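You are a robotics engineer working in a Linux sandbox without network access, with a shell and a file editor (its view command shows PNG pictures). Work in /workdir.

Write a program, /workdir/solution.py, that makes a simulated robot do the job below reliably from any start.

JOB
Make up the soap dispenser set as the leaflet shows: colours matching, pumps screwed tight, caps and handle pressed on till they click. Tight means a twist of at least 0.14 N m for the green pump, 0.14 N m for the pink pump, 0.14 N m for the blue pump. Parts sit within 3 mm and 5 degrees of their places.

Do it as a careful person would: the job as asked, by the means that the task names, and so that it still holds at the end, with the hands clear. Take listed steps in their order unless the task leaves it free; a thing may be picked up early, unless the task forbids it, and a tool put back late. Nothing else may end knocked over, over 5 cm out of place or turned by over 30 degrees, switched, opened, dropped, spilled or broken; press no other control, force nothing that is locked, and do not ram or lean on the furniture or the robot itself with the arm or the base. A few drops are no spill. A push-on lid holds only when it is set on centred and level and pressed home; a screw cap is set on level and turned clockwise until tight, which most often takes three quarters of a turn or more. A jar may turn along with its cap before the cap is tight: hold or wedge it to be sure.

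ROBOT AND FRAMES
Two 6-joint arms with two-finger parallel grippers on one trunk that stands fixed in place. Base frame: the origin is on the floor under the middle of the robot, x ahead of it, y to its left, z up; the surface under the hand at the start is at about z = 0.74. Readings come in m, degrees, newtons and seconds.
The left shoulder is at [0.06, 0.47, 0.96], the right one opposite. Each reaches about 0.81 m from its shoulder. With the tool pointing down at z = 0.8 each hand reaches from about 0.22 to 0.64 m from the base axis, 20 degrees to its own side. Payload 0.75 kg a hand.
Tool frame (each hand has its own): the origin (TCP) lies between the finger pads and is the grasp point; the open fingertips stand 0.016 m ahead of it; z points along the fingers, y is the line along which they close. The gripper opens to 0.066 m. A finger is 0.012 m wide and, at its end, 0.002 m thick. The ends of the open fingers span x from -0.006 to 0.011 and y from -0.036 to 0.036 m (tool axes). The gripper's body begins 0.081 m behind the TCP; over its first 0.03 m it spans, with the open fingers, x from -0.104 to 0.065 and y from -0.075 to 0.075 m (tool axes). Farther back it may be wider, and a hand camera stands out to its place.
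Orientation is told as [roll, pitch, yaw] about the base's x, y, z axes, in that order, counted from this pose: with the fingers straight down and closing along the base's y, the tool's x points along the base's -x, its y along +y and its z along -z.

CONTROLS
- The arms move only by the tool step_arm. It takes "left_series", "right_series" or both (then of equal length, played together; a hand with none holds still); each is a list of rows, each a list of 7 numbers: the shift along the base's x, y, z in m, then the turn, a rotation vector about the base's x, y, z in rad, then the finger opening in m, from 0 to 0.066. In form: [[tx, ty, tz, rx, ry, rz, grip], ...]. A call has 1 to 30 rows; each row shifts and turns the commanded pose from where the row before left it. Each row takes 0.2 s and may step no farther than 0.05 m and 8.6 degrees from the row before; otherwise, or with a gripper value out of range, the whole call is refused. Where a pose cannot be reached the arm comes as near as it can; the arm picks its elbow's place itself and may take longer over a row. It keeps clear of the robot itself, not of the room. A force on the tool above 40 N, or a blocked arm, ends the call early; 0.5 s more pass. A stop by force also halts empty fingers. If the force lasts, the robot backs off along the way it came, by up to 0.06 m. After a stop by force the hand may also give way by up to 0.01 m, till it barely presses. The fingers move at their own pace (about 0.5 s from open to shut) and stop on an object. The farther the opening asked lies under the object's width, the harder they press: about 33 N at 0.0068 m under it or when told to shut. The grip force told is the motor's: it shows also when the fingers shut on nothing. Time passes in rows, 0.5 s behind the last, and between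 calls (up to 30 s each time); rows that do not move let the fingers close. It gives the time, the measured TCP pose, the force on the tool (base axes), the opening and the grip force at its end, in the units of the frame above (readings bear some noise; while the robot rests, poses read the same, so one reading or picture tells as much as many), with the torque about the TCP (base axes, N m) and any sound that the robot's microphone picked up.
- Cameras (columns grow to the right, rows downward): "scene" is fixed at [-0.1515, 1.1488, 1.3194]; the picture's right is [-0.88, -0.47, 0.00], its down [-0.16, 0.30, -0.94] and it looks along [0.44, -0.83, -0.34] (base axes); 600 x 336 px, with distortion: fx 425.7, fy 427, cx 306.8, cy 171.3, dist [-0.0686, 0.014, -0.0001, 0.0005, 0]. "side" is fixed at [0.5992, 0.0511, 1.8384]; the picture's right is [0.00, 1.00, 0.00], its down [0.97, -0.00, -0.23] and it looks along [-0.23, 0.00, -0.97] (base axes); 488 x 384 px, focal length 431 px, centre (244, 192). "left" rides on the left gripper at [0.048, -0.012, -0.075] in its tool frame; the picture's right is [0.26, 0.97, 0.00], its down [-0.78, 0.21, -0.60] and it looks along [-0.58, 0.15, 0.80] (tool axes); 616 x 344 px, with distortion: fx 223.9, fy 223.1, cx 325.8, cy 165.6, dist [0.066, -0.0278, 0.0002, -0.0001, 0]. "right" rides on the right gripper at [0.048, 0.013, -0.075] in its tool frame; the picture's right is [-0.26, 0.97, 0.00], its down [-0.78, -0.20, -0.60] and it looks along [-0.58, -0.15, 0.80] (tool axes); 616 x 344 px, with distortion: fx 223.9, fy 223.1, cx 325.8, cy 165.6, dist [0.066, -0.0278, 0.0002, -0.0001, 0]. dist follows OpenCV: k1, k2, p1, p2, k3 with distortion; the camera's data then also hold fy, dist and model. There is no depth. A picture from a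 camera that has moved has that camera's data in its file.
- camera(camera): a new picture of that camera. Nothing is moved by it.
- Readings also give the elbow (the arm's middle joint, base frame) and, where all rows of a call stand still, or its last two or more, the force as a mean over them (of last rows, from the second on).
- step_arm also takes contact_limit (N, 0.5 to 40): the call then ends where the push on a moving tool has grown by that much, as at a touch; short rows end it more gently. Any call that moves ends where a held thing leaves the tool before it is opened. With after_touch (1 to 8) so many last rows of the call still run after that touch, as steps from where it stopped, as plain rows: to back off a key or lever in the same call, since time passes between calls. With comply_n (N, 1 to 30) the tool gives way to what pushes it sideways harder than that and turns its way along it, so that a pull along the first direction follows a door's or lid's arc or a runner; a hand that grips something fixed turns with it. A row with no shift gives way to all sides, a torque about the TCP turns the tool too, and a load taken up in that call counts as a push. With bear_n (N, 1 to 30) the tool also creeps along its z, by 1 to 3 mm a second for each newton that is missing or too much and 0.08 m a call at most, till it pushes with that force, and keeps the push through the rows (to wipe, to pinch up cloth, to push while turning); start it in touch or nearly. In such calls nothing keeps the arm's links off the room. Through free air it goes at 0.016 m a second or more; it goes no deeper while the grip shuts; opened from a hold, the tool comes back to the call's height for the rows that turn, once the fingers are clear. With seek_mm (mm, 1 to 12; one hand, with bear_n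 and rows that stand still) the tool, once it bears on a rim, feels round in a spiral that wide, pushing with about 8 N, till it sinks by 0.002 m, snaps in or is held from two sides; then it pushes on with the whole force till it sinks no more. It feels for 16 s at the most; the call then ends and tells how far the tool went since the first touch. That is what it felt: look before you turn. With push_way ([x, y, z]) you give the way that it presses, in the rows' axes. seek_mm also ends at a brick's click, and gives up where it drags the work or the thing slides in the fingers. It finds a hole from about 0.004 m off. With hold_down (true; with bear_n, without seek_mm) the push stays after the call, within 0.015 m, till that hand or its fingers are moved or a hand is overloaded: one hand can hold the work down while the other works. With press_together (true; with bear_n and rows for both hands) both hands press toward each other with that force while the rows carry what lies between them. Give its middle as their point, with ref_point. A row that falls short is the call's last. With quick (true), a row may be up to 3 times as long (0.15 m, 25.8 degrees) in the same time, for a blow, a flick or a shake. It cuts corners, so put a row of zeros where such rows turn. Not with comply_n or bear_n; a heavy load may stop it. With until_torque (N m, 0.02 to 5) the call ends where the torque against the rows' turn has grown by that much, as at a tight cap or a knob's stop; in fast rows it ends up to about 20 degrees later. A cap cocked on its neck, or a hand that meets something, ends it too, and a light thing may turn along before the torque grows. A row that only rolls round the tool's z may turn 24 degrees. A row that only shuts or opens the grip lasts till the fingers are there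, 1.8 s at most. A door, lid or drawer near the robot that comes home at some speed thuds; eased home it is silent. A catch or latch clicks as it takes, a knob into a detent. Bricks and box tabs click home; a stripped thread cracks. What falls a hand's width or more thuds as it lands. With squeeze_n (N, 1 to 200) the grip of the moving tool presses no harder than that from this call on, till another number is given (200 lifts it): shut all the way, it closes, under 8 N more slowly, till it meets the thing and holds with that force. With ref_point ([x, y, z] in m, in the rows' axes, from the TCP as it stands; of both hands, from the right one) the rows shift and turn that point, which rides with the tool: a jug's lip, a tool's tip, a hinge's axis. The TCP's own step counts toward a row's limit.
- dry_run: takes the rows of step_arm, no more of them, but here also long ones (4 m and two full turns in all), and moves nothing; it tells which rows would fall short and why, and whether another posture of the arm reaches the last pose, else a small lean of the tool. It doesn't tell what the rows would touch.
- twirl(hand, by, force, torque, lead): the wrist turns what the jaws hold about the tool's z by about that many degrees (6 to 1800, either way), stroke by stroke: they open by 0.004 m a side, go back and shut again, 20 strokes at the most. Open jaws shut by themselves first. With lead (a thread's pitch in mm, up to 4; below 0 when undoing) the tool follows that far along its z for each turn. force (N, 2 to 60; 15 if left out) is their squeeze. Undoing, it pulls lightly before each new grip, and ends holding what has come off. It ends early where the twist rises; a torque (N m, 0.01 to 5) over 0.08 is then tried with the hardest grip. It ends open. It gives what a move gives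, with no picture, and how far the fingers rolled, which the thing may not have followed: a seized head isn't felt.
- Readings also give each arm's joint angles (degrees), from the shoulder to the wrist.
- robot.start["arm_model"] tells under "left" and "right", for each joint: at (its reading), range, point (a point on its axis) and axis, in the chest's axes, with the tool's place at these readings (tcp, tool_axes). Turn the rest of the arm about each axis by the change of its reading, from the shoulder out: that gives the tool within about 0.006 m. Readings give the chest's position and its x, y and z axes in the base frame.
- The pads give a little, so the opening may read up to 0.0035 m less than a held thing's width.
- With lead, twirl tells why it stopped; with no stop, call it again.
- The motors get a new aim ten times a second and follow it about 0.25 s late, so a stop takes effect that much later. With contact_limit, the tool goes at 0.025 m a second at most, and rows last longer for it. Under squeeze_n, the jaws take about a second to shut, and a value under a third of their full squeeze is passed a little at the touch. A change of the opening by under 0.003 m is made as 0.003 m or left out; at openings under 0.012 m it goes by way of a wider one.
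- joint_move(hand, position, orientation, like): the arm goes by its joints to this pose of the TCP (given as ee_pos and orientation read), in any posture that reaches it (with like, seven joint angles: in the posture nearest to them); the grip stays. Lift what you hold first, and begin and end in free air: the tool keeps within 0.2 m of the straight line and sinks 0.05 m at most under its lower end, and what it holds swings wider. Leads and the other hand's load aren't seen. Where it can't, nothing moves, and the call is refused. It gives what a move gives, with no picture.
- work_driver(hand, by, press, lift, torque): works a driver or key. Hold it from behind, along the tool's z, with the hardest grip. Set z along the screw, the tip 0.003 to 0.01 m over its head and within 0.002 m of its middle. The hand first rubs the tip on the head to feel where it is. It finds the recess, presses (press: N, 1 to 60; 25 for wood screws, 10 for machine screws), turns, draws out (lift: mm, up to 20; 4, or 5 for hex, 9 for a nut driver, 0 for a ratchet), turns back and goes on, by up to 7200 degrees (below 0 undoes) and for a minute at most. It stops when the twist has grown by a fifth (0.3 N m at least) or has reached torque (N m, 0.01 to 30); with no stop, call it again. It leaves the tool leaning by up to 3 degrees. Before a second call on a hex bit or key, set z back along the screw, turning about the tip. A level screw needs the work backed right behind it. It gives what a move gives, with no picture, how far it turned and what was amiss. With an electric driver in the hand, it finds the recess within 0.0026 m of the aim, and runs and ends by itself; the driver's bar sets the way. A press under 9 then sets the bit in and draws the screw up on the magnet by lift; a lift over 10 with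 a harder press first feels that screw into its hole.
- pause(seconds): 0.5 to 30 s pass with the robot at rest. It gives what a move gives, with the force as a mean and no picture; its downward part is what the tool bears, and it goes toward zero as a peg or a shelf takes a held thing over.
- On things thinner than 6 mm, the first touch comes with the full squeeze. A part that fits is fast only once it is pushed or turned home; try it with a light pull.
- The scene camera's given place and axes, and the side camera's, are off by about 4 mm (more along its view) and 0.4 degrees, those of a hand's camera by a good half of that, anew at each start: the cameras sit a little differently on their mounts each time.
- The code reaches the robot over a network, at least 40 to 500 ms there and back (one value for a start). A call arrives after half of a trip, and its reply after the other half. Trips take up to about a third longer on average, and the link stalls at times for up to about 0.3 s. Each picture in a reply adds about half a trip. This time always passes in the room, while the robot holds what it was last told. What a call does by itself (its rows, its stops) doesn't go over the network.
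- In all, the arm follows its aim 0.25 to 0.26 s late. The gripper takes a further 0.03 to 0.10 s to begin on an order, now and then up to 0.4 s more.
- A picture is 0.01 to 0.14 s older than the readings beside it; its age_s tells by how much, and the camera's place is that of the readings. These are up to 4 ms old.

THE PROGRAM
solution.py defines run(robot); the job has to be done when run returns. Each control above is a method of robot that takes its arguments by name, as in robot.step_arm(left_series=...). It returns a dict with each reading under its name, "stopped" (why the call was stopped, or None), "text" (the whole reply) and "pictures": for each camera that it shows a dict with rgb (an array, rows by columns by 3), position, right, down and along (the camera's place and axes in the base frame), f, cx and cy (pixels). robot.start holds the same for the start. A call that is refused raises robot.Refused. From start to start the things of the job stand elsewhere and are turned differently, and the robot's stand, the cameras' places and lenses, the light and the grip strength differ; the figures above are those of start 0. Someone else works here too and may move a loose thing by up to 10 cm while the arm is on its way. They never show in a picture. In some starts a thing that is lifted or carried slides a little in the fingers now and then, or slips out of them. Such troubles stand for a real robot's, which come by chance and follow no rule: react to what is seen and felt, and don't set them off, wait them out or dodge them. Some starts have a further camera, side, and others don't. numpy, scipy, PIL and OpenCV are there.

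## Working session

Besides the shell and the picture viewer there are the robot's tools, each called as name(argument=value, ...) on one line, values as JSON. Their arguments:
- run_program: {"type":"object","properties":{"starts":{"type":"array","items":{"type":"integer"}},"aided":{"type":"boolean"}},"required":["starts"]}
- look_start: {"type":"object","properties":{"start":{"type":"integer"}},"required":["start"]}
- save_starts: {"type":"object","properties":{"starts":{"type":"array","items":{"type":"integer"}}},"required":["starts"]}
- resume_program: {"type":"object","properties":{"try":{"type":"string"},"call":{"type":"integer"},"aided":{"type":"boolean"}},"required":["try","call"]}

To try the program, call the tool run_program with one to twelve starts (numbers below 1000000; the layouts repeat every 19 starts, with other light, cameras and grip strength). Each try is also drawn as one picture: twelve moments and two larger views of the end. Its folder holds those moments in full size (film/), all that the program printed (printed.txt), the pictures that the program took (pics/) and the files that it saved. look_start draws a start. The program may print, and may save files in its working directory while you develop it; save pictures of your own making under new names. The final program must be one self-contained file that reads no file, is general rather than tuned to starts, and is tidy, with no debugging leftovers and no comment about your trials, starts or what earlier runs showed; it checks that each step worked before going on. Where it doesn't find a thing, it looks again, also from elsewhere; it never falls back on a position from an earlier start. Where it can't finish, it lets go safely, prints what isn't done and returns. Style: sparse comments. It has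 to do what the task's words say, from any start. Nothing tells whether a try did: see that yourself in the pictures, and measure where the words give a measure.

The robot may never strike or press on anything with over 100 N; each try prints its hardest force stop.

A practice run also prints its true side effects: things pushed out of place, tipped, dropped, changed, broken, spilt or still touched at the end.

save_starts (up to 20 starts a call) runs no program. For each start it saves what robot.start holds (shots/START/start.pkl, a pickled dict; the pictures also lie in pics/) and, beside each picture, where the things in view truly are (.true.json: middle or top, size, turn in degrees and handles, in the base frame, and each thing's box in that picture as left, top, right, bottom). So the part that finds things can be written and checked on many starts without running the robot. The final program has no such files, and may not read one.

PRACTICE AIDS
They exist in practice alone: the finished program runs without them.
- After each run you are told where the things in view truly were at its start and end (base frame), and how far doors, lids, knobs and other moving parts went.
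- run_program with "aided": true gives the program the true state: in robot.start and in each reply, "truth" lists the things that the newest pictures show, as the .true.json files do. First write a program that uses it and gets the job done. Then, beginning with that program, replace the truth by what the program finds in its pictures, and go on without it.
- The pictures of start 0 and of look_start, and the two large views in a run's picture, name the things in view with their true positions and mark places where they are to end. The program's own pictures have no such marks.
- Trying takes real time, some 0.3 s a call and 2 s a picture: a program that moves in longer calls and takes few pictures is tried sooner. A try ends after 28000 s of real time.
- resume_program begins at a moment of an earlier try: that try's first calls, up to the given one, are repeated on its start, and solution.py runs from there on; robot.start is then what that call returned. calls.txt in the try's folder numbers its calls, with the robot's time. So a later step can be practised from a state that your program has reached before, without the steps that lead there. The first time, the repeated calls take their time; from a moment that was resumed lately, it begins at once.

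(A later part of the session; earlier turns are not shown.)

```bash
cd /workdir && cat dev/p6_world.py dev/p7_move.py
```

```text
# ---------------------------------------------------------------- what is where

class Belief:
    """One Gaussian over the arms' errors and the poses of all things."""

    def __init__(self):
        self.x, self.P = np.zeros(0), np.zeros((0, 0))

    def reserve(self, deviations):
        slots = slice(len(self.x), len(self.x) + 6)
        self.x, self.P = np.pad(self.x, (0, 6)), np.pad(self.P, (0, 6))
        self.P[slots, slots] = np.diag(np.square(deviations))
        return slots


class Thing:
    """A rigid body that rides on a parent: the board, another part or a hand."""

    def __init__(self, belief, kind, solids, colour=None):
        self.belief, self.kind, self.solids, self.colour = belief, kind, solids, colour
        self.name = f"{colour} {kind}" if colour in COLOURS else kind
        self.slots = belief.reserve(np.zeros(6))
        self.parent = self.local = None
        self.skin = np.vstack([apply(solid.place, solid.skin()) for solid in solids])

    @property
    def known(self):
        return self.local is not None

    def place(self, postures=None):
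        T = self.local @ small(self.belief.x[self.slots])
        return self.parent.place(postures) @ T if self.parent else T

    def motion(self, postures=None):
        """How the body moves, as a twist in the base frame, with each number of the belief."""
        S = self.parent.motion(postures) if self.parent else np.zeros((6, len(self.belief.x)))
        S[:, self.slots] = adjoint(self.place(postures))
        return S

    def put(self, parent, local, deviations):
        self.parent, self.local = parent, local
        self.belief.x[self.slots] = self.belief.P[self.slots] = self.belief.P[:, self.slots] = 0
        self.loosen(deviations)

    def forget(self):
        self.put(None, None, np.zeros(6))

    def loosen(self, deviations, about=None):
        A = np.eye(6) if about is None else adjoint(inv(self.place()) @ about)
        self.belief.P[self.slots, self.slots] += A * np.square(deviations) @ A.T

    def attach(self, parent):
        """Ride on another parent from now on, without moving."""
        T, F = self.place(), np.eye(len(self.belief.x))
        F[self.slots] = adjoint(inv(T)) @ (self.motion() - parent.motion())
        self.belief.P = F @ self.belief.P @ F.T
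        self.belief.x[self.slots] = 0
        self.parent, self.local = parent, inv(parent.place()) @ T


class Hand(Arm):
    """An arm whose true pose differs from its readings by joint, base and tool errors."""

    def __init__(self, link, side, belief):
        super().__init__(link, side)
        self.belief, self.sign = belief, 1 if side == "left" else -1
        self.joint_slots = belief.reserve(np.array([0.8, 0.6, 0.6, 2.0, 2.0, 2.2]) * DEG)
        self.base_slots = belief.reserve(spread((3, 3, 1.5), (0.3, 0.4, 0)))
        self.tool_slots = belief.reserve(spread((0.5, 0.5, 0.7), (0.12, 0.12, 0)))
        view = View(link.read["pictures"][side])
        self.nominal = inv(self.chain.forward(self.q)) @ view.told
        self.mount = fit_mount(view, self.nominal, self.width)
        for piece in finger_pieces(self.width):
            view.blank(view.clear, self.mount, piece)
        self.open_view, self.tint = view, BOARD_TINT

    def base(self):
        return pose(self.chain.shoulder) @ small(self.belief.x[self.base_slots]) @ pose(-self.chain.shoulder)

    def place_at(self, q):
        x = self.belief.x
        return self.base() @ self.chain.forward(q + x[self.joint_slots]) @ small(x[self.tool_slots])

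    def place(self, postures=None):
        return self.place_at(postures[self.side] if postures else self.q)

    def motion(self, postures=None):
        q = postures[self.side] if postures else self.q
        T, S = self.place_at(q), np.zeros((6, len(self.belief.x)))
        S[:, self.joint_slots] = adjoint(pose(T[:3, 3])) @ self.chain.jacobian(q + self.belief.x[self.joint_slots])
        S[:, self.base_slots] = adjoint(pose(self.chain.shoulder))
        S[:, self.tool_slots] = adjoint(T)
        return S

    def solve(self, T, spare=0.0):
        """The joint readings at which the tool truly is at T, with spare room to the limits; or None."""
        x = self.belief.x
        q = self.chain.inverse(inv(self.base()) @ T @ inv(small(x[self.tool_slots])), -5 * DEG)
        if q is None:
            return None
        q = q - x[self.joint_slots]
        room = min((q - self.chain.low).min(), (self.chain.high - q).min(), q[4] - 8 * DEG, q[2] - self.chain.crook - 6 * DEG)
        return q if room > spare + 0.5 * DEG else None

    def balls(self, q, points=np.zeros((0, 3))):
        """Palm, forearm and further points in tool axes as x, y, z, radius."""
        _, elbow, wrist, _ = self.chain.frames(q)
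        return np.vstack([np.c_[apply(self.place_at(q), np.r_[PALM[:, :3], points]), np.pad(PALM[:, 3], (0, len(points)))],
                          np.c_[np.linspace(wrist, elbow, 7), np.full(7, 0.045)]])


class Shot:
    """A picture from a hand's camera and both arms' postures at that time."""

    def __init__(self, hand, picture, hands):
        self.hand, self.view = hand, View(picture, hand.tint)
        self.postures = {other.side: other.q for other in hands}
        self.number = hand.link.calls  # DBG
        q = hand.q
        J = hand.chain.jacobian(q) * spread(1, 0.2)[:, None] ** -1
        miss = between(hand.chain.forward(q), self.view.told @ inv(hand.nominal)) / spread(1, 0.2)
        self.postures[hand.side] = q + np.linalg.solve(J.T @ J + np.eye(6) / DEG ** 2, J.T @ miss)
        camera = self.camera
        for other in hands:
            T = other.place(self.postures)
            for piece in finger_pieces(other.width):
                points = apply(T, piece)
                if other is hand or ((points - camera[:3, 3]) @ camera[:3, 2]).min() > 0.02:
                    self.view.blank(self.view.clear, camera, points)
            for *centre, radius in other.balls(other.q) if other is not hand else []:
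                if (centre - camera[:3, 3]) @ camera[:3, 2] > radius + 0.02:
                    self.view.blank(self.view.clear, camera, centre + 1.2 * radius * np.r_[np.eye(3), -np.eye(3)])

    @property
    def camera(self):
        return self.hand.place(self.postures) @ self.hand.mount


class World:
    """Keeps the belief in step with the pictures by fitting the things' outlines."""

    def __init__(self, link):
        self.link, self.belief = link, Belief()
        self.hands = [Hand(link, side, self.belief) for side in ("left", "right")]
        self.board = Thing(self.belief, "board", board_solids())
        self.carrier = Thing(self.belief, "carrier", carrier_solids(), "wood")
        self.ticket = Thing(self.belief, "ticket", ticket_solids(), "ticket")
        self.handle = Thing(self.belief, "handle", handle_solids(), "wood")
        self.bottles, self.pumps, self.caps = (
            {colour: Thing(self.belief, kind, solids(colour), colour) for colour in COLOURS}
            for kind, solids in (("bottle", bottle_solids), ("pump", pump_solids), ("cap", cap_solids)))
        self.things = [self.board, self.carrier, self.ticket, self.handle,
                       *self.bottles.values(), *self.pumps.values(), *self.caps.values()]

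    def placed(self, postures=None):
        places = [(thing, thing.place(postures)) for thing in self.things if thing.known]
        return [(thing, solid, T @ solid.place) for thing, T in places for solid in thing.solids]

    def shoot(self, hand):
        return Shot(hand, self.link.call("camera", camera=hand.side)["pictures"][hand.side], self.hands)

    def match(self, shot, trust):
        """Outline misses in pixels, their slopes over the belief, search spans, weights and owners."""
        camera, placed = shot.camera, self.placed(shot.postures)
        edges = Edges(shot.view, camera, placed)
        owners = np.array([self.things.index(thing) for thing, _, _ in placed])[edges.solid]
        pull = np.c_[edges.normal, np.cross(edges.point, edges.normal)] / norm(edges.point - camera[:3, 3])[:, None]
        eye_motion = shot.hand.motion(shot.postures)
        J = -pull @ eye_motion
        for index in np.unique(owners):
            J[owners == index] += pull[owners == index] @ self.things[index].motion(shot.postures)
        doubt = np.sqrt(np.abs((J @ self.belief.P * J).sum(1))) * shot.view.focal[0]
        span = 2.5 + trust * np.minimum(3 * doubt + 1, 26)
        edges.measure(shot.view, camera, span)
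        jitter = -pull @ np.c_[eye_motion[:, shot.hand.joint_slots] * 0.05 * DEG, np.eye(6, 3) * 0.2 * MM]
        weight = edges.found / (1 + np.bincount(edges.solid, minlength=1)[edges.solid] / 15)
        scale = 1 / edges.per_pixel
        return edges.shift * scale, np.c_[J, jitter] * scale[:, None], span, weight, owners

    def fit(self, shots, trusts=(1, 0.6, 0.3, 0.1, 0)):
        """Update the belief. Returns for each thing how many outline points were due and how many were met."""
        belief, prior = self.belief, self.belief.x.copy()
        n = len(prior)
        for trust in trusts:
            matches = [self.match(shot, trust) for shot in shots]
            left = [miss for miss, *_ in matches]
            for tight in (0.8, 0.5, 0.3, 0.3):
                H, b, jitters = np.zeros((n, n)), np.zeros(n), []
                for (miss, J, span, weight, _), rest in zip(matches, left):
                    weighted = J.T * (weight / (0.2 * span) ** 2 / (1 + (rest / (tight * span)) ** 2) ** 2)
                    A, g = weighted @ J, weighted @ miss
                    jitter = np.linalg.solve(A[n:, n:] + np.eye(9), np.c_[A[n:, :n], g[n:]])
                    H += A[:n, :n] - A[:n, n:] @ jitter[:, :n]
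                    b += g[:n] - A[:n, n:] @ jitter[:, n]
                    jitters.append(jitter)
                P = np.linalg.solve(np.eye(n) + belief.P @ H, belief.P)
                step = prior + P @ (b + H @ (belief.x - prior)) - belief.x
                left = [miss - J @ np.r_[step, jitter[:, n] - jitter[:, :n] @ step]
                        for (miss, J, *_), jitter in zip(matches, jitters)]
            belief.x = belief.x + step
        belief.P = (P + P.T) / 2
        owners = np.hstack([match[4] for match in matches])
        met = np.hstack([(match[3] > 0) & (np.abs(rest) < 1.2) for match, rest in zip(matches, left)])
        seen = {thing: (np.sum(owners == index), np.sum(met[owners == index])) for index, thing in enumerate(self.things)}
        dbg_fit(self, shots, seen)  # DBG
        return seen

    def find_board(self, shots):
        """Slide a plan of the grey board with its wooden fittings over a plan made from the pictures."""
        cell = 0.006
        grid = np.mgrid[0:1:cell, -0.95:0.95:cell, 0.76:0.77:1][..., 0].transpose(1, 2, 0)
        plan = np.zeros(grid.shape[:2], np.float32)
        for shot in shots:
            view = shot.view
            grey = (view.saturation < 0.2) & (view.light > 0.45 * np.median(view.light[view.clear > 0]))
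            plan += sample((view.masks["wood"] - grey) * view.clear, view.project(shot.camera, grid))
        plan = np.clip(plan, -2, 2)
        patch = np.mgrid[-0.18:0.33:cell, -0.53:0.53:cell, 0:1][..., 0].transpose(1, 2, 0)
        board, *fittings = [solid for solid in self.board.solids + self.carrier.solids if solid.stuff != "hole"]
        best = (-np.inf, None)
        for yaw in np.arange(-30, 31, 1.5) * DEG:
            local = (patch @ about_z(yaw))[..., :2]
            outside = [(np.abs(local - solid.place[:2, 3]) - solid.half[:2]).max(-1) for solid in [board] + fittings]
            nearest = np.min(outside[1:], 0)
            wood = np.minimum(-outside[0], nearest)
            template = np.where(wood < 0, outside[0] < 0.04, np.where(wood < 0.04, -1, -0.2))
            score = cv2.matchTemplate(plan, np.float32(template), cv2.TM_CCORR)
            i, j = np.unravel_index(score.argmax(), score.shape)
            if score[i, j] > best[0]:
                best = score[i, j], pose([*(grid[i, j] - patch[0, 0])[:2], 0.749], about_z(yaw))
        return best[1]

    def search(self, thing, shots):
        """Resting poses on the board or the table, best first, that put the thing on its colour in the pictures."""
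        board, maps = self.board.place(), []
        for shot in shots:
            view, camera = shot.view, shot.camera
            bare = np.median(view.light[(view.saturation < 0.2) & (view.clear > 0)])
            label = (view.saturation < 0.3) & (view.light > 1.2 * bare)
            evidence = (view.masks[thing.colour] + np.max([label] + [view.masks[c] for c in COLOURS], 0) - 1) * view.clear
            for other, solid, T in self.placed(shot.postures):
                if other is not thing and solid.stuff == thing.colour:
                    view.blank(evidence, camera, apply(T, solid.skin()), 6)
                elif solid.stuff == "wood":
                    hidden = np.ones_like(evidence)
                    view.blank(hidden, camera, apply(T, solid.skin()))
                    evidence = np.maximum(evidence, evidence * hidden)
            maps.append((evidence, view, camera))

        def votes(points):
            return np.array([sample(evidence, view.project(camera, apply(board, points))) for evidence, view, camera in maps])

        inner = np.vstack([apply(solid.place, solid.skin() * 0.85) for solid in thing.solids if solid.stuff == thing.colour])
        inner = inner[::len(inner) // 40 * 2 + 1]
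        spots = np.mgrid[-0.16:0.34:0.005, -0.66:0.66:0.005, 0:1].reshape(3, -1).T
        spots[:, 2] = -9 * MM * (self.board.solids[0].distance(spots - self.board.solids[0].place[:3, 3]) > MM)
        results = []
        for rest, turns in RESTS[thing.kind]:
            middle, found = apply(rest, inner).mean(0), []
            centred = votes(spots + EZ * middle[2])
            near = spots[(centred.max(0) > 0.5) & (centred.sum(0) > -0.5)]
            for yaw in np.arange(turns if len(near) else 0) * 2 * np.pi / turns:
                T = turn(EZ, yaw) @ pose(-middle * (1, 1, 0)) @ rest
                cast_votes = votes(near[:, None] + apply(T, inner))
                score = cast_votes.mean(2).sum(0) / (np.abs(cast_votes).mean(2).sum(0) + 0.4)
                score *= np.sqrt(np.maximum(cast_votes.max(0), 0).mean(1))
                found.append((score.max(), pose(near[score.argmax()]) @ T))
            results += sorted(found, key=lambda entry: -entry[0])[:3]
        dbg('search', thing.name, [(round(float(s), 2), *(T[:3, 3] / MM).round().tolist(), round(lean(T) / DEG)) for s, T in results[:3]])  # DBG
        return [T for score, T in results if score > max(0.25, 0.75 * max(score for score, _ in results))]

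    def locate(self, thing, shots):
        """Find a loose part anew in these pictures; tells whether that worked."""
        belief, best = self.belief, (0, None)
        thing.forget()
        kept = belief.P
        for T in self.search(thing, shots):
            belief.P = np.zeros_like(kept)
            self.lay(thing, T, 6)
            due, met = self.fit(shots)[thing]
            merit = met / (due + 10) + 0.05 * (lean(T) < 20 * DEG)
            if merit > max(0.55, best[0]):
                best = merit, inv(self.board.place()) @ thing.place()
        belief.P = kept
        thing.forget()
        if best[0]:
            self.lay(thing, best[1], 3)
        return thing.known

    def lay(self, thing, T, doubt):
        """Rest a part on the board or the table, known to some millimetres."""
        thing.put(self.board, T, spread(0.1, 0.1))
        lying = lean(T) > 20 * DEG
        thing.loosen(spread((doubt, doubt, 0.3), (0, 0, 2 * doubt * lying)), pose(apply(thing.place(), thing.skin.mean(0))))

    def take_stock(self, shots):
        """Find the board and what stands in its fittings; tells whether the pictures bear it out."""
        for hand in self.hands:
            views = [shot.view for shot in shots if shot.hand is hand]
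            for _ in range(2):
                hand.tint = np.median([view.neutral_tint() for view in views], 0)
                for view in views:
                    view.balance(hand.tint)
        self.board.put(None, self.find_board(shots), spread((15, 15, 2), (0.05, 0.05, 2)))
        self.carrier.put(self.board, pose(), spread((1, 1, 0), (0, 0, 0.5)))
        self.ticket.put(self.board, pose(np.r_[TICKET_STAND, 0] * MM), spread((0.5, 2, 0.1), (0.1, 1, 1)))
        self.handle.put(self.board, pose(np.r_[HANDLE_STAND, 0] * MM), spread((0.5, 0.5, 0.1), (0.1, 1, 0.2)))
        seen = self.fit(shots, (1, 1, 0.8, 0.6, 0.45, 0.3, 0.2, 0.1, 0))
        seats = [np.array([RACK_X, y, RACK_TOP]) * MM for y in RACK_Y]
        for colour, pump in self.pumps.items():
            collars = [apply(self.board.place(), seat + pump.skin[:16] * 0.8) for seat in seats]
            votes = sum(sample(shot.view.masks[colour], shot.view.project(shot.camera, collars)).mean(1) for shot in shots)
            pump.put(self.board, pose(seats[votes.argmax()]), spread((1.5, 1.5, 0.3), 0.3))
        return all(seen[thing][1] > max(0.5 * seen[thing][0], 60) for thing in (self.board, self.carrier))


# ---------------------------------------------------------------- moving

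SURROUND = surround_solids()
SIGHT = unit(np.array([-0.4, 0.0, 1.0]))
PINCH = np.array([0.8, 0.0, 11.0]) * MM
TRANSIT = 0.128  # this high over the board, a hand or its load passes over every loose part


def facing(yaw, tilt=0.0):
    """Tool axes with level jaws. A tilt above zero raises the fingers toward the heading yaw."""
    return about_z(yaw) @ about_y(-tilt) @ DOWN


def eased(count):
    return (1 - np.cos(np.pi * np.arange(1, count + 1) / count)) / 2


class Mover:
    """Collision-free travel and fine positioning."""

    def __init__(self, world):
        self.world, self.random = world, np.random.default_rng(0)

    def other(self, hand):
        return next(other for other in self.world.hands if other is not hand)

    def held(self, hand):
        return next((thing for thing in self.world.things if thing.parent is hand), None)

    def obstacles(self, hand, ignore=()):
        board = self.world.board
        solids = [(solid, T) for thing, solid, T in self.world.placed() if thing.parent is not hand and thing not in ignore]
        solids += [(solid, board.place() @ solid.place) for solid in SURROUND if board.known]
        return solids + [(PLINTH, PLINTH.place)]

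    def clearance(self, hand, postures, obstacles, width=None, cargo=None, sinks=(0,)):
        """Least distance for each posture to the obstacles, and to the other arm as lowered by each of sinks."""
        points = finger_points(hand.width if width is None else width)
        points = points if cargo is None else np.vstack([points, cargo])
        balls = np.array([hand.balls(q, points) for q in postures])
        centres, radii = balls[..., :3], balls[..., 3]
        least = np.full(len(postures), 0.1)
        low, high = centres.min((0, 1)), centres.max((0, 1))
        for solid, T in obstacles:
            if norm(np.clip(T[:3, 3], low, high) - T[:3, 3]) < solid.reach + 0.09:
                least = np.minimum(least, (solid.distance((centres - T[:3, 3]) @ T[:3, :3]) - radii).min(1))
        other = self.other(hand)
        for sink in sinks:
            others = other.balls(other.q, finger_points(other.width)[::3])
            gaps = norm(centres[:, :, None] - others[:, :3] + EZ * sink) - radii[..., None] - others[:, 3]
            least = np.minimum(least, gaps.min((1, 2)) - 0.02)
        return least

    def route(self, hand, goal, wary):
        """Postures to pass through on the way to the goal, or None. The gap kept grows by wary with the way gone."""
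        start, obstacles, thing = hand.q, self.obstacles(hand), self.held(hand)
        cargo = apply(inv(hand.place()) @ thing.place(), thing.skin) if thing else PINCH[None]
        ends = [hand.place_at(q) for q in (start, goal)]
        at_ends = self.clearance(hand, [start, goal], obstacles, cargo=cargo)

        def free(*stations):
            path = np.vstack([np.linspace(a, b, int(self.length(a, b) / 0.015) + 2) for a, b in zip(stations, stations[1:])])
            need = np.min([room - 2 * MM + wary * self.length(path, q) for room, q in zip(at_ends, (start, goal))], 0)
            return (self.clearance(hand, path, obstacles, cargo=cargo) > np.minimum(need, 0.004 + 0.18 * wary)).all()

        vias = []
        if self.world.board.known and norm((ends[0] - ends[1])[:2, 3]) > 0.04:
            lowest = [apply(T, cargo)[:, 2].min() - self.world.board.place()[2, 3] for T in ends]
            vias = [self.above(hand, T, TRANSIT - low) for T, low in zip(ends, lowest) if low < TRANSIT - 0.01]
            vias = [q for q in vias if q is not None]
        if free(start, *vias, goal):
            return vias + [goal]
        trees = [[[start]], [[goal]]]
        for attempt in range(300):
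            end, size = attempt % 2, self.random.uniform(0.2, min(0.4 + attempt / 25, 1.5))
            branch = trees[end][self.random.integers(len(trees[end])) * (attempt > 40)]
            T = hand.place_at(branch[-1])
            ways = np.array([EZ, -T[:3, 2], unit((hand.chain.shoulder - T[:3, 3]) * (1, 1, 0)) / 2])
            shift = 0.2 * self.random.dirichlet((0.7, 0.5, 0.5)) @ ways + self.random.normal(0, 0.035 * size, 3) * (1, 1, 0)
            via = hand.solve(pose(size * shift) @ T, 3 * DEG)
            if via is not None and free(branch[-1], via):
                trees[end].append(branch + [via])
                for far in sorted(trees[1 - end], key=lambda far: self.length(far[-1], via))[:2] + trees[1 - end][2:][-1:]:
                    if free(via, far[-1]):
                        return (branch + [via] + far[::-1])[::1 - 2 * end][1:]
        return None

    @staticmethod
    def above(hand, T, height):
        """The posture that lifts the tool straight up from T by as much of the height as the arm can."""
        postures = (hand.solve(raised(T, height * share), 6 * DEG * share) for share in (1, 0.75, 0.5, 0.25))
        return next((q for q in postures if q is not None), None)

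    @staticmethod
    def within_reach(hand, T):
        """T, with the hand leaning in about its fingertips if the arm would be at full stretch."""
        axis = unit(np.cross(T[:3, 3] - hand.chain.shoulder, EZ))
        for angle in np.arange(40) * 0.5 * DEG:
            leaning = nudge(T @ pose(PINCH), np.r_[0, 0, 0, axis * angle]) @ pose(-PINCH)
            q = hand.solve(leaning)
            if q is not None and q[2] - hand.chain.crook > 20 * DEG:
                return leaning
        return T

    @staticmethod
    def length(a, b):
        return norm((a - b) * (0.5, 0.45, 0.35, 0.3, 0.3, 0.2))

    def travel(self, hand, T, opening=None):
        goal = hand.solve(T)
        stations = None if goal is None else self.route(hand, goal, 0.1) or self.route(hand, goal, 0.02)
        if stations is None:
            raise Trouble(f"the {hand.side} hand finds no free way")
        path = [hand.q]
        for q in stations:
            if self.length(path[-1], q) > MM:
                path += list(path[-1] + np.outer(eased(int(self.length(path[-1], q) / 0.03) + 2), q - path[-1]))
        if not hand.follow(path[1:], rest=2, opening=opening):
            raise Trouble(f"the {hand.side} hand was stopped on its way")
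        dbg('travel', hand.side, len(stations), len(path), T[:3, 3] / MM, between(T, hand.place()) / spread(1, 1))  # DBG

    def line(self, hand, T, step=0.008, touching=False, **options):
        """Straight to T; tells whether the move ran to its end."""
        start = hand.place_at(hand.goal if touching else hand.q)
        twist = between(start, T)
        count = int(max(norm(twist[:3]), norm(twist[3:]) * 0.1) / step) + 1
        path = [hand.solve(nudge(start, twist * share)) for share in np.arange(1, count + 1) / count]
        if any(q is None for q in path) or np.abs(np.diff([hand.q] + path, axis=0)).max() > 40 * DEG:
            raise Trouble(f"out of the {hand.side} hand's reach")
        return hand.follow(path, touching, **options)

    def correct(self, hand, T, point):
        """One step toward T, judged at a point in tool axes. The big joints reverse only if it pays."""
        q, now = hand.q, hand.place()
        weight = np.array([1, 1, 0.8, 0.055, 0.055, 0.08])
        J = weight[:, None] * adjoint(pose(-now[:3, :3] @ point)) @ hand.chain.jacobian(q + hand.belief.x[hand.joint_slots])
        miss, options = weight * between(now @ pose(point), T @ pose(point)), []
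        for used in itertools.product((0, 1), repeat=3):
            step = np.linalg.lstsq(J * (used + (1, 1, 1)), miss, rcond=0.01)[0]
            reversing = step * hand.lag < -1e-8
            options.append((norm(np.r_[J @ step - miss, 0.02 * step, reversing[:3] * (0.5 * MM, 1.8 * MM, 1.2 * MM)]), step))
        return hand.follow([q + min(options, key=lambda option: option[0])[1]])

    def settle(self, hand, T, tolerance=0.7 * MM, point=np.zeros(3), tries=9):
        """Come down to T in ever smaller steps; tells whether the hand got there."""
        for attempt in range(tries + 1):
            miss = between(hand.place() @ pose(point), T @ pose(point))
            dbg('   settle', (miss / spread(1, 1)).round(1))  # DBG
            if norm(miss[:2]) < tolerance and -max(tolerance, MM) < miss[2] < 2.5 * MM and norm(miss[3:]) < 1.5 * DEG:
                return True
            if attempt < tries:
                short = raised(T, 0.25 * max(0, -miss[2] - 3 * MM))
                if norm(miss[:3]) > 15 * MM or norm(miss[3:]) > 4 * DEG:
                    self.line(hand, short)
                else:
                    self.correct(hand, short, point)
        return False

    def gaze(self, hand, target, distance, yaw, tilt=0.0):
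        """The tool pose from which the hand's camera sees the target just beyond the fingertips."""
        axes = facing(yaw, tilt)
        return pose(target - axes @ (hand.mount[:3, 3] + distance * SIGHT), axes)

    def park(self, hand):
        self.travel(hand, pose((0.3, hand.sign * 0.5, 1.1), facing(0)))
```

```bash
cd /workdir && cat dev/p8_dbg.py dev/p9_job.py
```

```text
def dbg_fit(world, shots, seen):  # DBG
    n = world.link.calls  # DBG
    dbg('fit', n, [s.hand.side[0] for s in shots], ' '.join(f"{''.join(w[:2] for w in t.name.split()) if t.colour in COLOURS else t.name[:4]}:{b}/{a}" for t, (a, b) in seen.items() if a > 4))  # DBG
    for i, s in enumerate(shots):  # DBG
        v, cam = s.view, s.camera  # DBG
        e = Edges(v, cam, world.placed(s.postures)); e.measure(v, cam, 3)  # DBG
        im = cv2.resize(np.clip(v.raw[:, :, ::-1] * 120 / np.percentile(v.raw, 80), 0, 255).astype(np.uint8), None, fx=2, fy=2, interpolation=cv2.INTER_CUBIC)  # DBG
        for u, f, d in zip(v.project(cam, e.point) * 2 + .5, e.found, e.shift / e.per_pixel):  # DBG
            cv2.circle(im, (int(round(u[0])), int(round(u[1]))), 1, (0, 0, 255) if not f else (0, 255, 255) if abs(d) < 1.2 else (255, 0, 255), -1)  # DBG
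        os.makedirs('ov', exist_ok=True); cv2.imwrite(f'ov/{s.number:04d}{s.hand.side[0]}.jpg', im, [1, 88])  # DBG
def dbg_truth(world, *things):  # DBG
    tr = world.link.__dict__.setdefault('tr', {})  # DBG
    if 'bottle carrier' not in tr: return  # DBG
    o = world.link.__dict__.setdefault('origin', np.r_[tr['bottle carrier']['centre'][:2], .749] + [.006, 0, 0])  # DBG
    for t in things:  # DBG
        u = tr.get({'ticket': 'price ticket', 'handle': 'carrying handle', 'carrier': 'bottle carrier'}.get(t.name, t.name))  # DBG
        if u and t.known:  # DBG
            T = inv(world.board.place()) @ t.place(); c = apply(T, np.array({'bottle': (0, 0, 53), 'cap': (0, 0, 18.5), 'pump': (0, 0, -14), 'ticket': (0, 0, 21), 'handle': (0, 0, 94.5), 'carrier': (-6, 0, 17)}[t.kind]) * MM)  # DBG
            dbg('  truth', t.name, 'true', (u['centre'] - o) / MM, 'tilt', u.get('tilt'), 'yaw', u.get('yaw'), 'est-true', ((c - u['centre'] + o) / MM).round(1), 'lean %.1f' % (lean(T) / DEG))  # DBG
def dbg_save(job, name):  # DBG
    import types  # DBG
    link = job.world.link; robot, link.robot = link.robot, None  # DBG
    class Pk(pickle.Pickler):  # DBG
        def persistent_id(self, o): return o.__name__ if isinstance(o, type) and globals().get(o.__name__) is o and o.__name__ != 'Rotation' else None  # DBG
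    link.read.pop('pictures', None); Pk(open(f'ck_{link.calls}.pkl', 'wb')).dump(job); link.robot = robot  # DBG
    dbg('CHECKPOINT', name, link.calls, 'time', link.read['time'], time.strftime('%H:%M:%S'))  # DBG
def dbg_load(robot, path):  # DBG
    class Un(pickle.Unpickler):  # DBG
        def persistent_load(self, n): return globals()[n]  # DBG
    job = Un(open('/workdir/runs/' + path, 'rb')).load(); job.world.link.robot = robot  # DBG
    return job  # DBG
def dbg_rel(world, pump):  # DBG
    t = {t['name']: t for t in world.link.read.get('truth') or []}; p, b = t.get(pump.name), t.get(pump.colour + ' bottle')  # DBG
    return f"[rel {(p['yaw'] - b['yaw']) % 360:.0f} dz {(p['centre'][2] - b['centre'][2]) / MM:.0f} label {(b['yaw'] + 270) % 360 - 180:.0f} tilt {b.get('tilt')} nozzle err {wrap(heading(pump.place()) - (p['yaw'] + 90) * DEG) / DEG:.0f}]" if p and b else ''  # DBG


# ---------------------------------------------------------------- finding

HEADINGS = np.arange(24) * 15 * DEG
# Survey views: the point looked at (y toward the hand's own side), heading and tilt.
SURVEYS = [[(0.44, 0.06, -30, 0), (0.64, 0.22, -5, 6), (0.4, 0.33, 0, 0)],
           [(0.32, 0.1, -50, -5), (0.5, 0.36, 60, 0), (0.52, 0.5, 0, 0)]]


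def well_seen(seen, thing):
    due, met = seen[thing]
    return met >= max((0.3 if thing.kind == "ticket" else 0.45) * due, 8)


class Finder(Mover):
    """Takes the hands' cameras to where they are needed."""

    def __init__(self, world):
        super().__init__(world)
        self.missing, self.shots = {}, []

    def visit(self, hand, T, opening=None):
        """Travel, after sending the other hand home if it is in the way."""
        q = hand.solve(T)
        if q is not None and self.clearance(hand, [q], [], sinks=(0, -0.04))[0] > 0.04:
            with suppress(Trouble):
                return self.travel(hand, T, opening)
        self.park(self.other(hand))
        self.travel(hand, T, opening)

    def survey(self):
        world, shots = self.world, []
        fresh = world.belief.x.copy(), world.belief.P.copy()
        for hand in world.hands:
            self.park(hand)
        for views in SURVEYS:
            for hand in world.hands:
                for x, y, yaw, tilt in views:
                    target = np.array([x, hand.sign * y, 0.75])
                    self.travel(hand, self.gaze(hand, target, 0.44, hand.sign * yaw * DEG, tilt * DEG))
                    shots.append(world.shoot(hand))
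            if world.take_stock(shots):
                break
            for thing in world.things:
                thing.forget()
            world.belief.x, world.belief.P = fresh
        else:
            raise Trouble("the board with the carrier was not found")
        for thing in (*world.bottles.values(), *world.caps.values()):
            self.scout(thing, shots)

    def look(self, *hands):
        """Take pictures, update the belief and note the loose parts that are not where they were."""
        self.shots = [self.world.shoot(hand) for hand in hands]
        seen = self.world.fit(self.shots)
        for thing, (due, met) in seen.items():
            if thing.kind in ("bottle", "cap") and thing.parent is self.world.board and due > 24 and met < due / 4:
                dbg('MISSING', thing.name)  # DBG
                self.missing[thing] = thing.place()[:3, 3]
        return seen

    def find_missing(self):
        for thing, near in list(self.missing.items()):
            self.scout(thing, self.shots, near)
            dbg_truth(self.world, thing)  # DBG
            del self.missing[thing]

    def visible(self, view, camera, points, placed):
        eye = camera[:3, 3]
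        _, depth = cast(placed, eye, unit(points - eye))
        in_view = sample(cv2.erode(view.clear, np.ones((17, 17))), view.project(camera, points))
        return (depth > norm(points - eye) - 5 * MM) * in_view

    def scout(self, thing, shots, near=None):
        """Look for a part, each time from where most of the unseen ground shows."""
        world = self.world
        grid = np.mgrid[-0.13:0.3:0.03, -0.6:0.6:0.03, 0.02:0.03].reshape(3, -1).T
        odds = np.where(np.abs(grid - (0.075, 0, 0)) < (0.18, 0.45, 1), 1, 0.2).min(1)
        spots = apply(world.board.place(), grid)
        if near is not None:
            odds = 0.01 * odds + np.exp(-(norm((spots - near)[:, :2]) / 0.12) ** 2)
        for _ in range(10):
            if shots and (world.locate(thing, shots) or len(shots) > 2 and world.locate(thing, shots[-2:])):
                return
            thing.forget()
            placed, options = world.placed(), []
            unseen = odds * 0.15 ** sum(self.visible(shot.view, shot.camera, spots, placed) for shot in shots)
            for spot in self.random.choice(spots, 150, p=unseen / unseen.sum()):
                hand = world.hands[int(spot[1] < self.random.normal(0, 0.08))]
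                T = self.gaze(hand, spot, *self.random.uniform((0.3, -2, -0.4), (0.45, 2, 0.6)))
                if T[2, 3] > 0.99 and not self.held(hand) and hand.solve(T, 4 * DEG) is not None:
                    options.append((unseen @ self.visible(hand.open_view, T @ hand.mount, spots, placed), hand, T))
            for _, hand, T in sorted(options, key=lambda option: -option[0])[:6]:
                try:
                    self.visit(hand, T, OPEN)
                except Trouble:
                    continue
                shots.append(world.shoot(hand))
                world.fit(shots[-1:])
                break
        raise Trouble(f"the {thing.name} was not found")

    def watch(self, hand, targets, sink=0.0):
        """Bring a free hand's camera to where it sees the targets from the side, clear of the other's way down."""
        other, obstacles, options = self.other(hand), self.obstacles(hand), []
        gap = other.width / 2 / MM
        fingers = [Box("none", (-12, 14), (s * gap, s * (gap + 14)), (-76, 14)) for s in (1, -1)]
        placed = self.world.placed() + [(None, box, other.place() @ box.place) for box in fingers]
        middle = targets.mean(0)
        views = itertools.product((0.2, 0.25, 0.31, 0.38), HEADINGS, (25 * DEG, 42 * DEG))
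        for T in [hand.place()] + [self.gaze(hand, middle, *view) for view in views]:
            q, camera = hand.solve(T, 3 * DEG), T @ hand.mount
            if q is not None and self.clearance(hand, [q], obstacles, OPEN, sinks=(0, sink))[0] > 0.035:
                share = self.visible(hand.open_view, camera, targets, placed).mean()
                way, sight = self.length(q, hand.q), camera[:3, 3] - middle
                options.append((norm(sight) + 0.1 * unit(sight)[2] - 0.5 * share + 0.05 * way + 0.02 * (way > MM), T))
        for _, T in sorted(options, key=lambda option: option[0])[:4]:
            with suppress(Trouble):
                return self.travel(hand, T, OPEN)


# ---------------------------------------------------------------- picking and carrying

# Where a part is pinched, how thick it is there, how wide the jaws come, how far it is drawn up
# from where it stands, and from how high over its seat it is let down.
Hold = namedtuple("Hold", "height thick wide lift hover")
HOLDS = {kind: Hold(*np.array(sizes) * MM) for kind, sizes in {
    "bottle": (100.5, 33.6, 56, 40, 33), "pump": (10, 40.6, 60, 88, 96), "cap": (19, 35.6, 54, 40, 38),
    "ticket": (42.5, 3, 22, 25, 8), "handle": (174, 17.6, 44, 40, 33)}.items()}
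ROUND = ("bottle", "pump", "cap")
TURNS = [turn(EZ, angle) for angle in HEADINGS]


def grasp(kind, yaw, tilt, aside=0.0):
    """A tool pose in the part's own frame."""
    return pose((0, aside, HOLDS[kind].height), facing(yaw, tilt)) @ pose(-PINCH)


def grasp_families(kind):
    """Pairs of a cost and grasps that differ only by the part's symmetry, the cheapest first."""
    if kind == "ticket":
        return [(tilt + aside / 3, [grasp(kind, -side * 90 * DEG, tilt * DEG, side * aside * MM)])
                for tilt in range(0, 61, 6) for aside in (0, 22, 31) for side in (1, -1)]
    if kind == "handle":
        return [(tilt, [grasp(kind, side * 90 * DEG, tilt * DEG)]) for tilt in range(0, 49, 8) for side in (1, -1)]
    tilts = (0, 5, 12, 22, 30, -15, 38, 45, 52, -28, 60, -45, 75, 90) + (120, 135, 150, -135) * (kind == "cap")
    return [(max(tilt, -2 * tilt), [grasp(kind, yaw, tilt * DEG) for yaw in HEADINGS]) for tilt in tilts]


def unwound(thing, G):
    """The turn of a round part about its axis that lays the jaws of the grasp G along y."""
    return turn(EZ, np.arctan2(G[0, 1], G[1, 1]) if thing.kind in ROUND else 0)


class Handler(Finder):
    """Chooses grasps, picks parts up, carries them and sets them down."""

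    def ease(self, hand, T, rise, obstacles, width, strict=True):
        """How awkward it is to come straight down to T; infinite where it cannot be done."""
        postures = []
        for height in (rise, rise / 3, 0):
            postures.append(hand.solve(raised(T, height), 2.5 * DEG * strict))
            if postures[-1] is None or np.abs(postures[0] - postures[-1]).max() > 60 * DEG:
                return np.inf
        room = self.clearance(hand, postures, obstacles, width, sinks=()).min() / MM
        if room < (0 if strict else -4):
            return np.inf
        bend = min(q[2] for q in postures) / DEG
        wrist = np.abs(postures[-1][[3, 5]]).sum() / DEG
        return 2 * max(0, 10 - room) + 8 * max(0, 3 - room) + 0.6 * max(0, 58 - bend) + 2 * max(0, 36 - bend) + 0.05 * wrist

    def way_out(self, hand, T, obstacles, thing, now):
        """Whether the hand can leave T with the part upward, or back along its fingers."""
        hold, cargo = HOLDS[thing.kind], apply(inv(T) @ now, thing.skin)
        for way in (EZ, unit(EZ - T[:3, 2]), -T[:3, 2]):
            postures = [hand.solve(pose(EZ * hold.lift + way * far) @ T) for far in np.arange(1, 9) * 0.015]
            postures = [q for q in postures if q is not None]
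            if len(postures) > 2 and self.clearance(hand, postures, obstacles, hold.wide, cargo, ()).min() > 7 * MM:
                return True
        return False

    def plan(self, thing, now, goals):
        """The cost, hand and grasp of the easiest way to take a part from now to one of the goals."""
        hold, best = HOLDS[thing.kind], (np.inf, None, None)
        for cost, grasps in grasp_families(thing.kind):
            for hand in self.world.hands if cost < best[0] else []:
                around = self.obstacles(hand, [thing])
                itself = [(solid, now @ solid.place) for solid in thing.solids]
                picks = [cost + self.ease(hand, now @ G, hold.lift, around + itself, hold.wide)
                         + 60 * abs((now @ G)[2, 1]) for G in grasps]
                for index in np.argsort(picks):
                    if picks[index] >= best[0] or self.way_out(hand, now @ grasps[index], around, thing, now):
                        break
                    picks[index] = np.inf
                G = grasps[np.argmin(picks)]
                for goal in goals if min(picks) < best[0] else []:
                    T = goal @ unwound(thing, G) @ G
                    total = min(picks) + self.ease(hand, T, hold.hover + 0.012, around, hold.thick * 1.2)
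                    if total < best[0]:
                        best = total, hand, G
        if best[1]: dbg('plan', thing.name, round(best[0]), best[1].side, 'tilt', round(180 - lean(best[2]) / DEG), apply(best[2], PINCH)[1] // MM, best[1].solve(now @ best[2]) // DEG)  # DBG
        return best

    def stands(self, thing):
        """Places on the board to set a part down; each lists the poses that come to the same."""
        world = self.world
        if thing.kind not in ROUND:
            return [[pose(np.r_[TICKET_STAND if thing is world.ticket else HANDLE_STAND, 0] * MM)]]
        around = [(solid, T) for owner, solid, T in world.placed() if owner is not thing and solid.stuff != "board"]
        if thing.kind == "pump":
            spots = np.array([(RACK_X, y, RACK_TOP) for y in RACK_Y]) * MM
        else:
            spots = np.mgrid[-0.06:0.2:0.015, -0.4:0.4:0.015, 0:1].reshape(3, -1).T
        points = apply(world.board.place(), spots + EZ * 0.025)
        room = np.min([solid.distance(apply(inv(T), points)) for solid, T in around], 0)
        if thing.kind == "pump":
            return [[pose(spot) @ T for T in TURNS] for spot in spots[room > 0.02]]
        chosen, far = [], np.max([norm(points - hand.chain.shoulder) for hand in world.hands], 0)
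        for index in np.argsort(far):
            if room[index] > 0.055 and all(norm(spots[index] - spot) > 0.12 for spot in chosen):
                chosen.append(spots[index])
        lying = pose(-EX * thing.skin[:, 2].max() / 2) @ RESTS[thing.kind][1][0]
        return ([[pose(spot) @ T for T in TURNS] for spot in chosen[:5]]
                + [[pose(spot) @ T @ lying @ roll for roll in TURNS[::12]] for spot in chosen[:4] for T in TURNS[::3]])

    def set_down(self, hand, thing, stand):
        board = self.world.board
        goal = self.carry(hand, thing, board, stand)
        self.align(hand, thing, raised(goal, HOLDS[thing.kind].lift), MM)
        self.line(hand, self.tool_for(hand, thing, raised(goal, -2 * MM)), 4 * MM)
        self.release(hand, thing, board)

    def stage(self, thing, goals):
        """Shift a part to a place from which a hand can take it to one of the goals."""
        board = self.world.board.place()
        for stand in self.stands(thing):
            between_stops = [board @ T for T in stand]
            if self.plan(thing, thing.place(), between_stops)[1] and self.plan(thing, between_stops[0], goals)[1]:
                return self.set_down(self.pick(thing, between_stops), thing, stand)
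        raise Trouble(f"no hand can bring the {thing.name} to its place")

    def pick(self, thing, goals):
        """Take a part with a grasp that suits one of the goals, and lift it. Returns the hand."""
        hold = HOLDS[thing.kind]
        for _ in range(6):
            self.find_missing()
            _, hand, G = self.plan(thing, thing.place(), goals)
            if hand is None:
                self.stage(thing, goals)
                continue
            self.visit(hand, raised(thing.place() @ G, min(hold.lift, 0.036)), hold.wide)
            thing.loosen(spread((1.5, 1.5, 0), 0), pose(thing.place()[:3, 3]))
            if not well_seen(self.look(hand), thing) and thing.kind in RESTS:
                self.missing[thing] = thing.place()[:3, 3]
            dbg_truth(self.world, thing)  # DBG
            if self.missing:
                continue
            T = thing.place() @ G
            self.settle(hand, raised(T, 0.016), 2.5 * MM, PINCH, 2)
            self.settle(hand, T, MM, PINCH, 6)
            hand.grip(0)
            dbg('gripped', thing.name, hand.width, hand.reading('gripper_force'), between(T, hand.place()) / spread(1, 1))  # DBG
            if not max(hold.thick - 5.5 * MM, 0.7 * MM) < hand.width < hold.thick + 2 * MM:
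                hand.grip(hold.wide)
                self.withdraw(hand, 0.04)
                continue
            thing.attach(hand)
            thing.local[1, 3] -= apply(thing.local @ G, PINCH)[1]
            thing.loosen(spread(0.6, 1), hand.place() @ pose(PINCH))
            self.line(hand, raised(T, hold.lift))
            self.check_hold(hand)
            return hand
        raise Trouble(f"the {thing.name} could not be gripped")

    def check_hold(self, hand):
        thing = self.held(hand)
        if thing and hand.width < 0.7 * MM:
            self.missing[thing], self.shots = thing.place()[:3, 3], []
            thing.forget()
            raise Trouble(f"the {thing.name} slipped out of the hand")

    def carry(self, hand, thing, parent, poses):
        """Bring the held part over the handiest of these poses on the parent; returns that pose as measured there."""
        hold, G = HOLDS[thing.kind], inv(thing.place()) @ hand.place()
        around, hover = self.obstacles(hand), hold.hover + 0.012
        local = min((T @ unwound(thing, G) for T in poses),
                    key=lambda T: self.ease(hand, parent.place() @ T @ G, hover, around, hold.thick * 1.2, False))
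        self.visit(hand, raised(parent.place() @ local @ G, hover))
        foot = thing.skin[thing.skin[:, 2] < 10 * MM]
        self.watch(self.other(hand), np.vstack([apply(T, foot) for T in (thing.place(), raised(thing.place(), -hover / 2))]), hover)
        self.measure(hand, thing, 2.5, 4)
        return parent.place() @ local

    def measure(self, hand, thing, shift, angle):
        """See how the part sits in the fingers; it may have slid by so many millimetres and degrees."""
        self.check_hold(hand)
        self.stir()
        thing.loosen(spread((shift, 0.2, shift), (angle / 2, angle, angle / 2)), hand.place() @ pose(PINCH))
        seen = self.look(*self.world.hands)
        if not well_seen(seen, thing):
            thing.loosen(spread((6, 0.5, 6), (4, 12, 4)), hand.place() @ pose(PINCH))
            self.world.fit(self.shots, (1, 1, 0.8, 0.6, 0.45, 0.3, 0.2, 0.1, 0))
        dbg_truth(self.world, thing, self.world.carrier)  # DBG

    def stir(self):
        """The carrier stands loose, and the bottles have play in it."""
        carrier = self.world.carrier
        carrier.loosen(spread((2, 2, 0), (0, 0, 0.8)))
        for bottle in self.world.bottles.values():
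            if bottle.parent is carrier:
                bottle.put(carrier, bottle.local, spread((0.25, 0.25, 0.1), (0.2, 0.2, 0)))

    def tool_for(self, hand, thing, T):
        """The tool pose that brings the held part to T."""
        return T @ inv(thing.place()) @ hand.place()

    def align(self, hand, thing, T, tolerance, point=np.zeros(3)):
        self.settle(hand, self.tool_for(hand, thing, T), tolerance, apply(inv(hand.place()) @ thing.place(), point))

    def withdraw(self, hand, rise):
        self.line(hand, self.within_reach(hand, raised(hand.place(), rise)))

    def release(self, hand, thing, parent, rise=0.04):
        hand.relax()
        thing.attach(parent)
        hand.grip(hand.width + 9 * MM)
        self.withdraw(hand, rise)
        thing.loosen(spread(1.5, 2))
```

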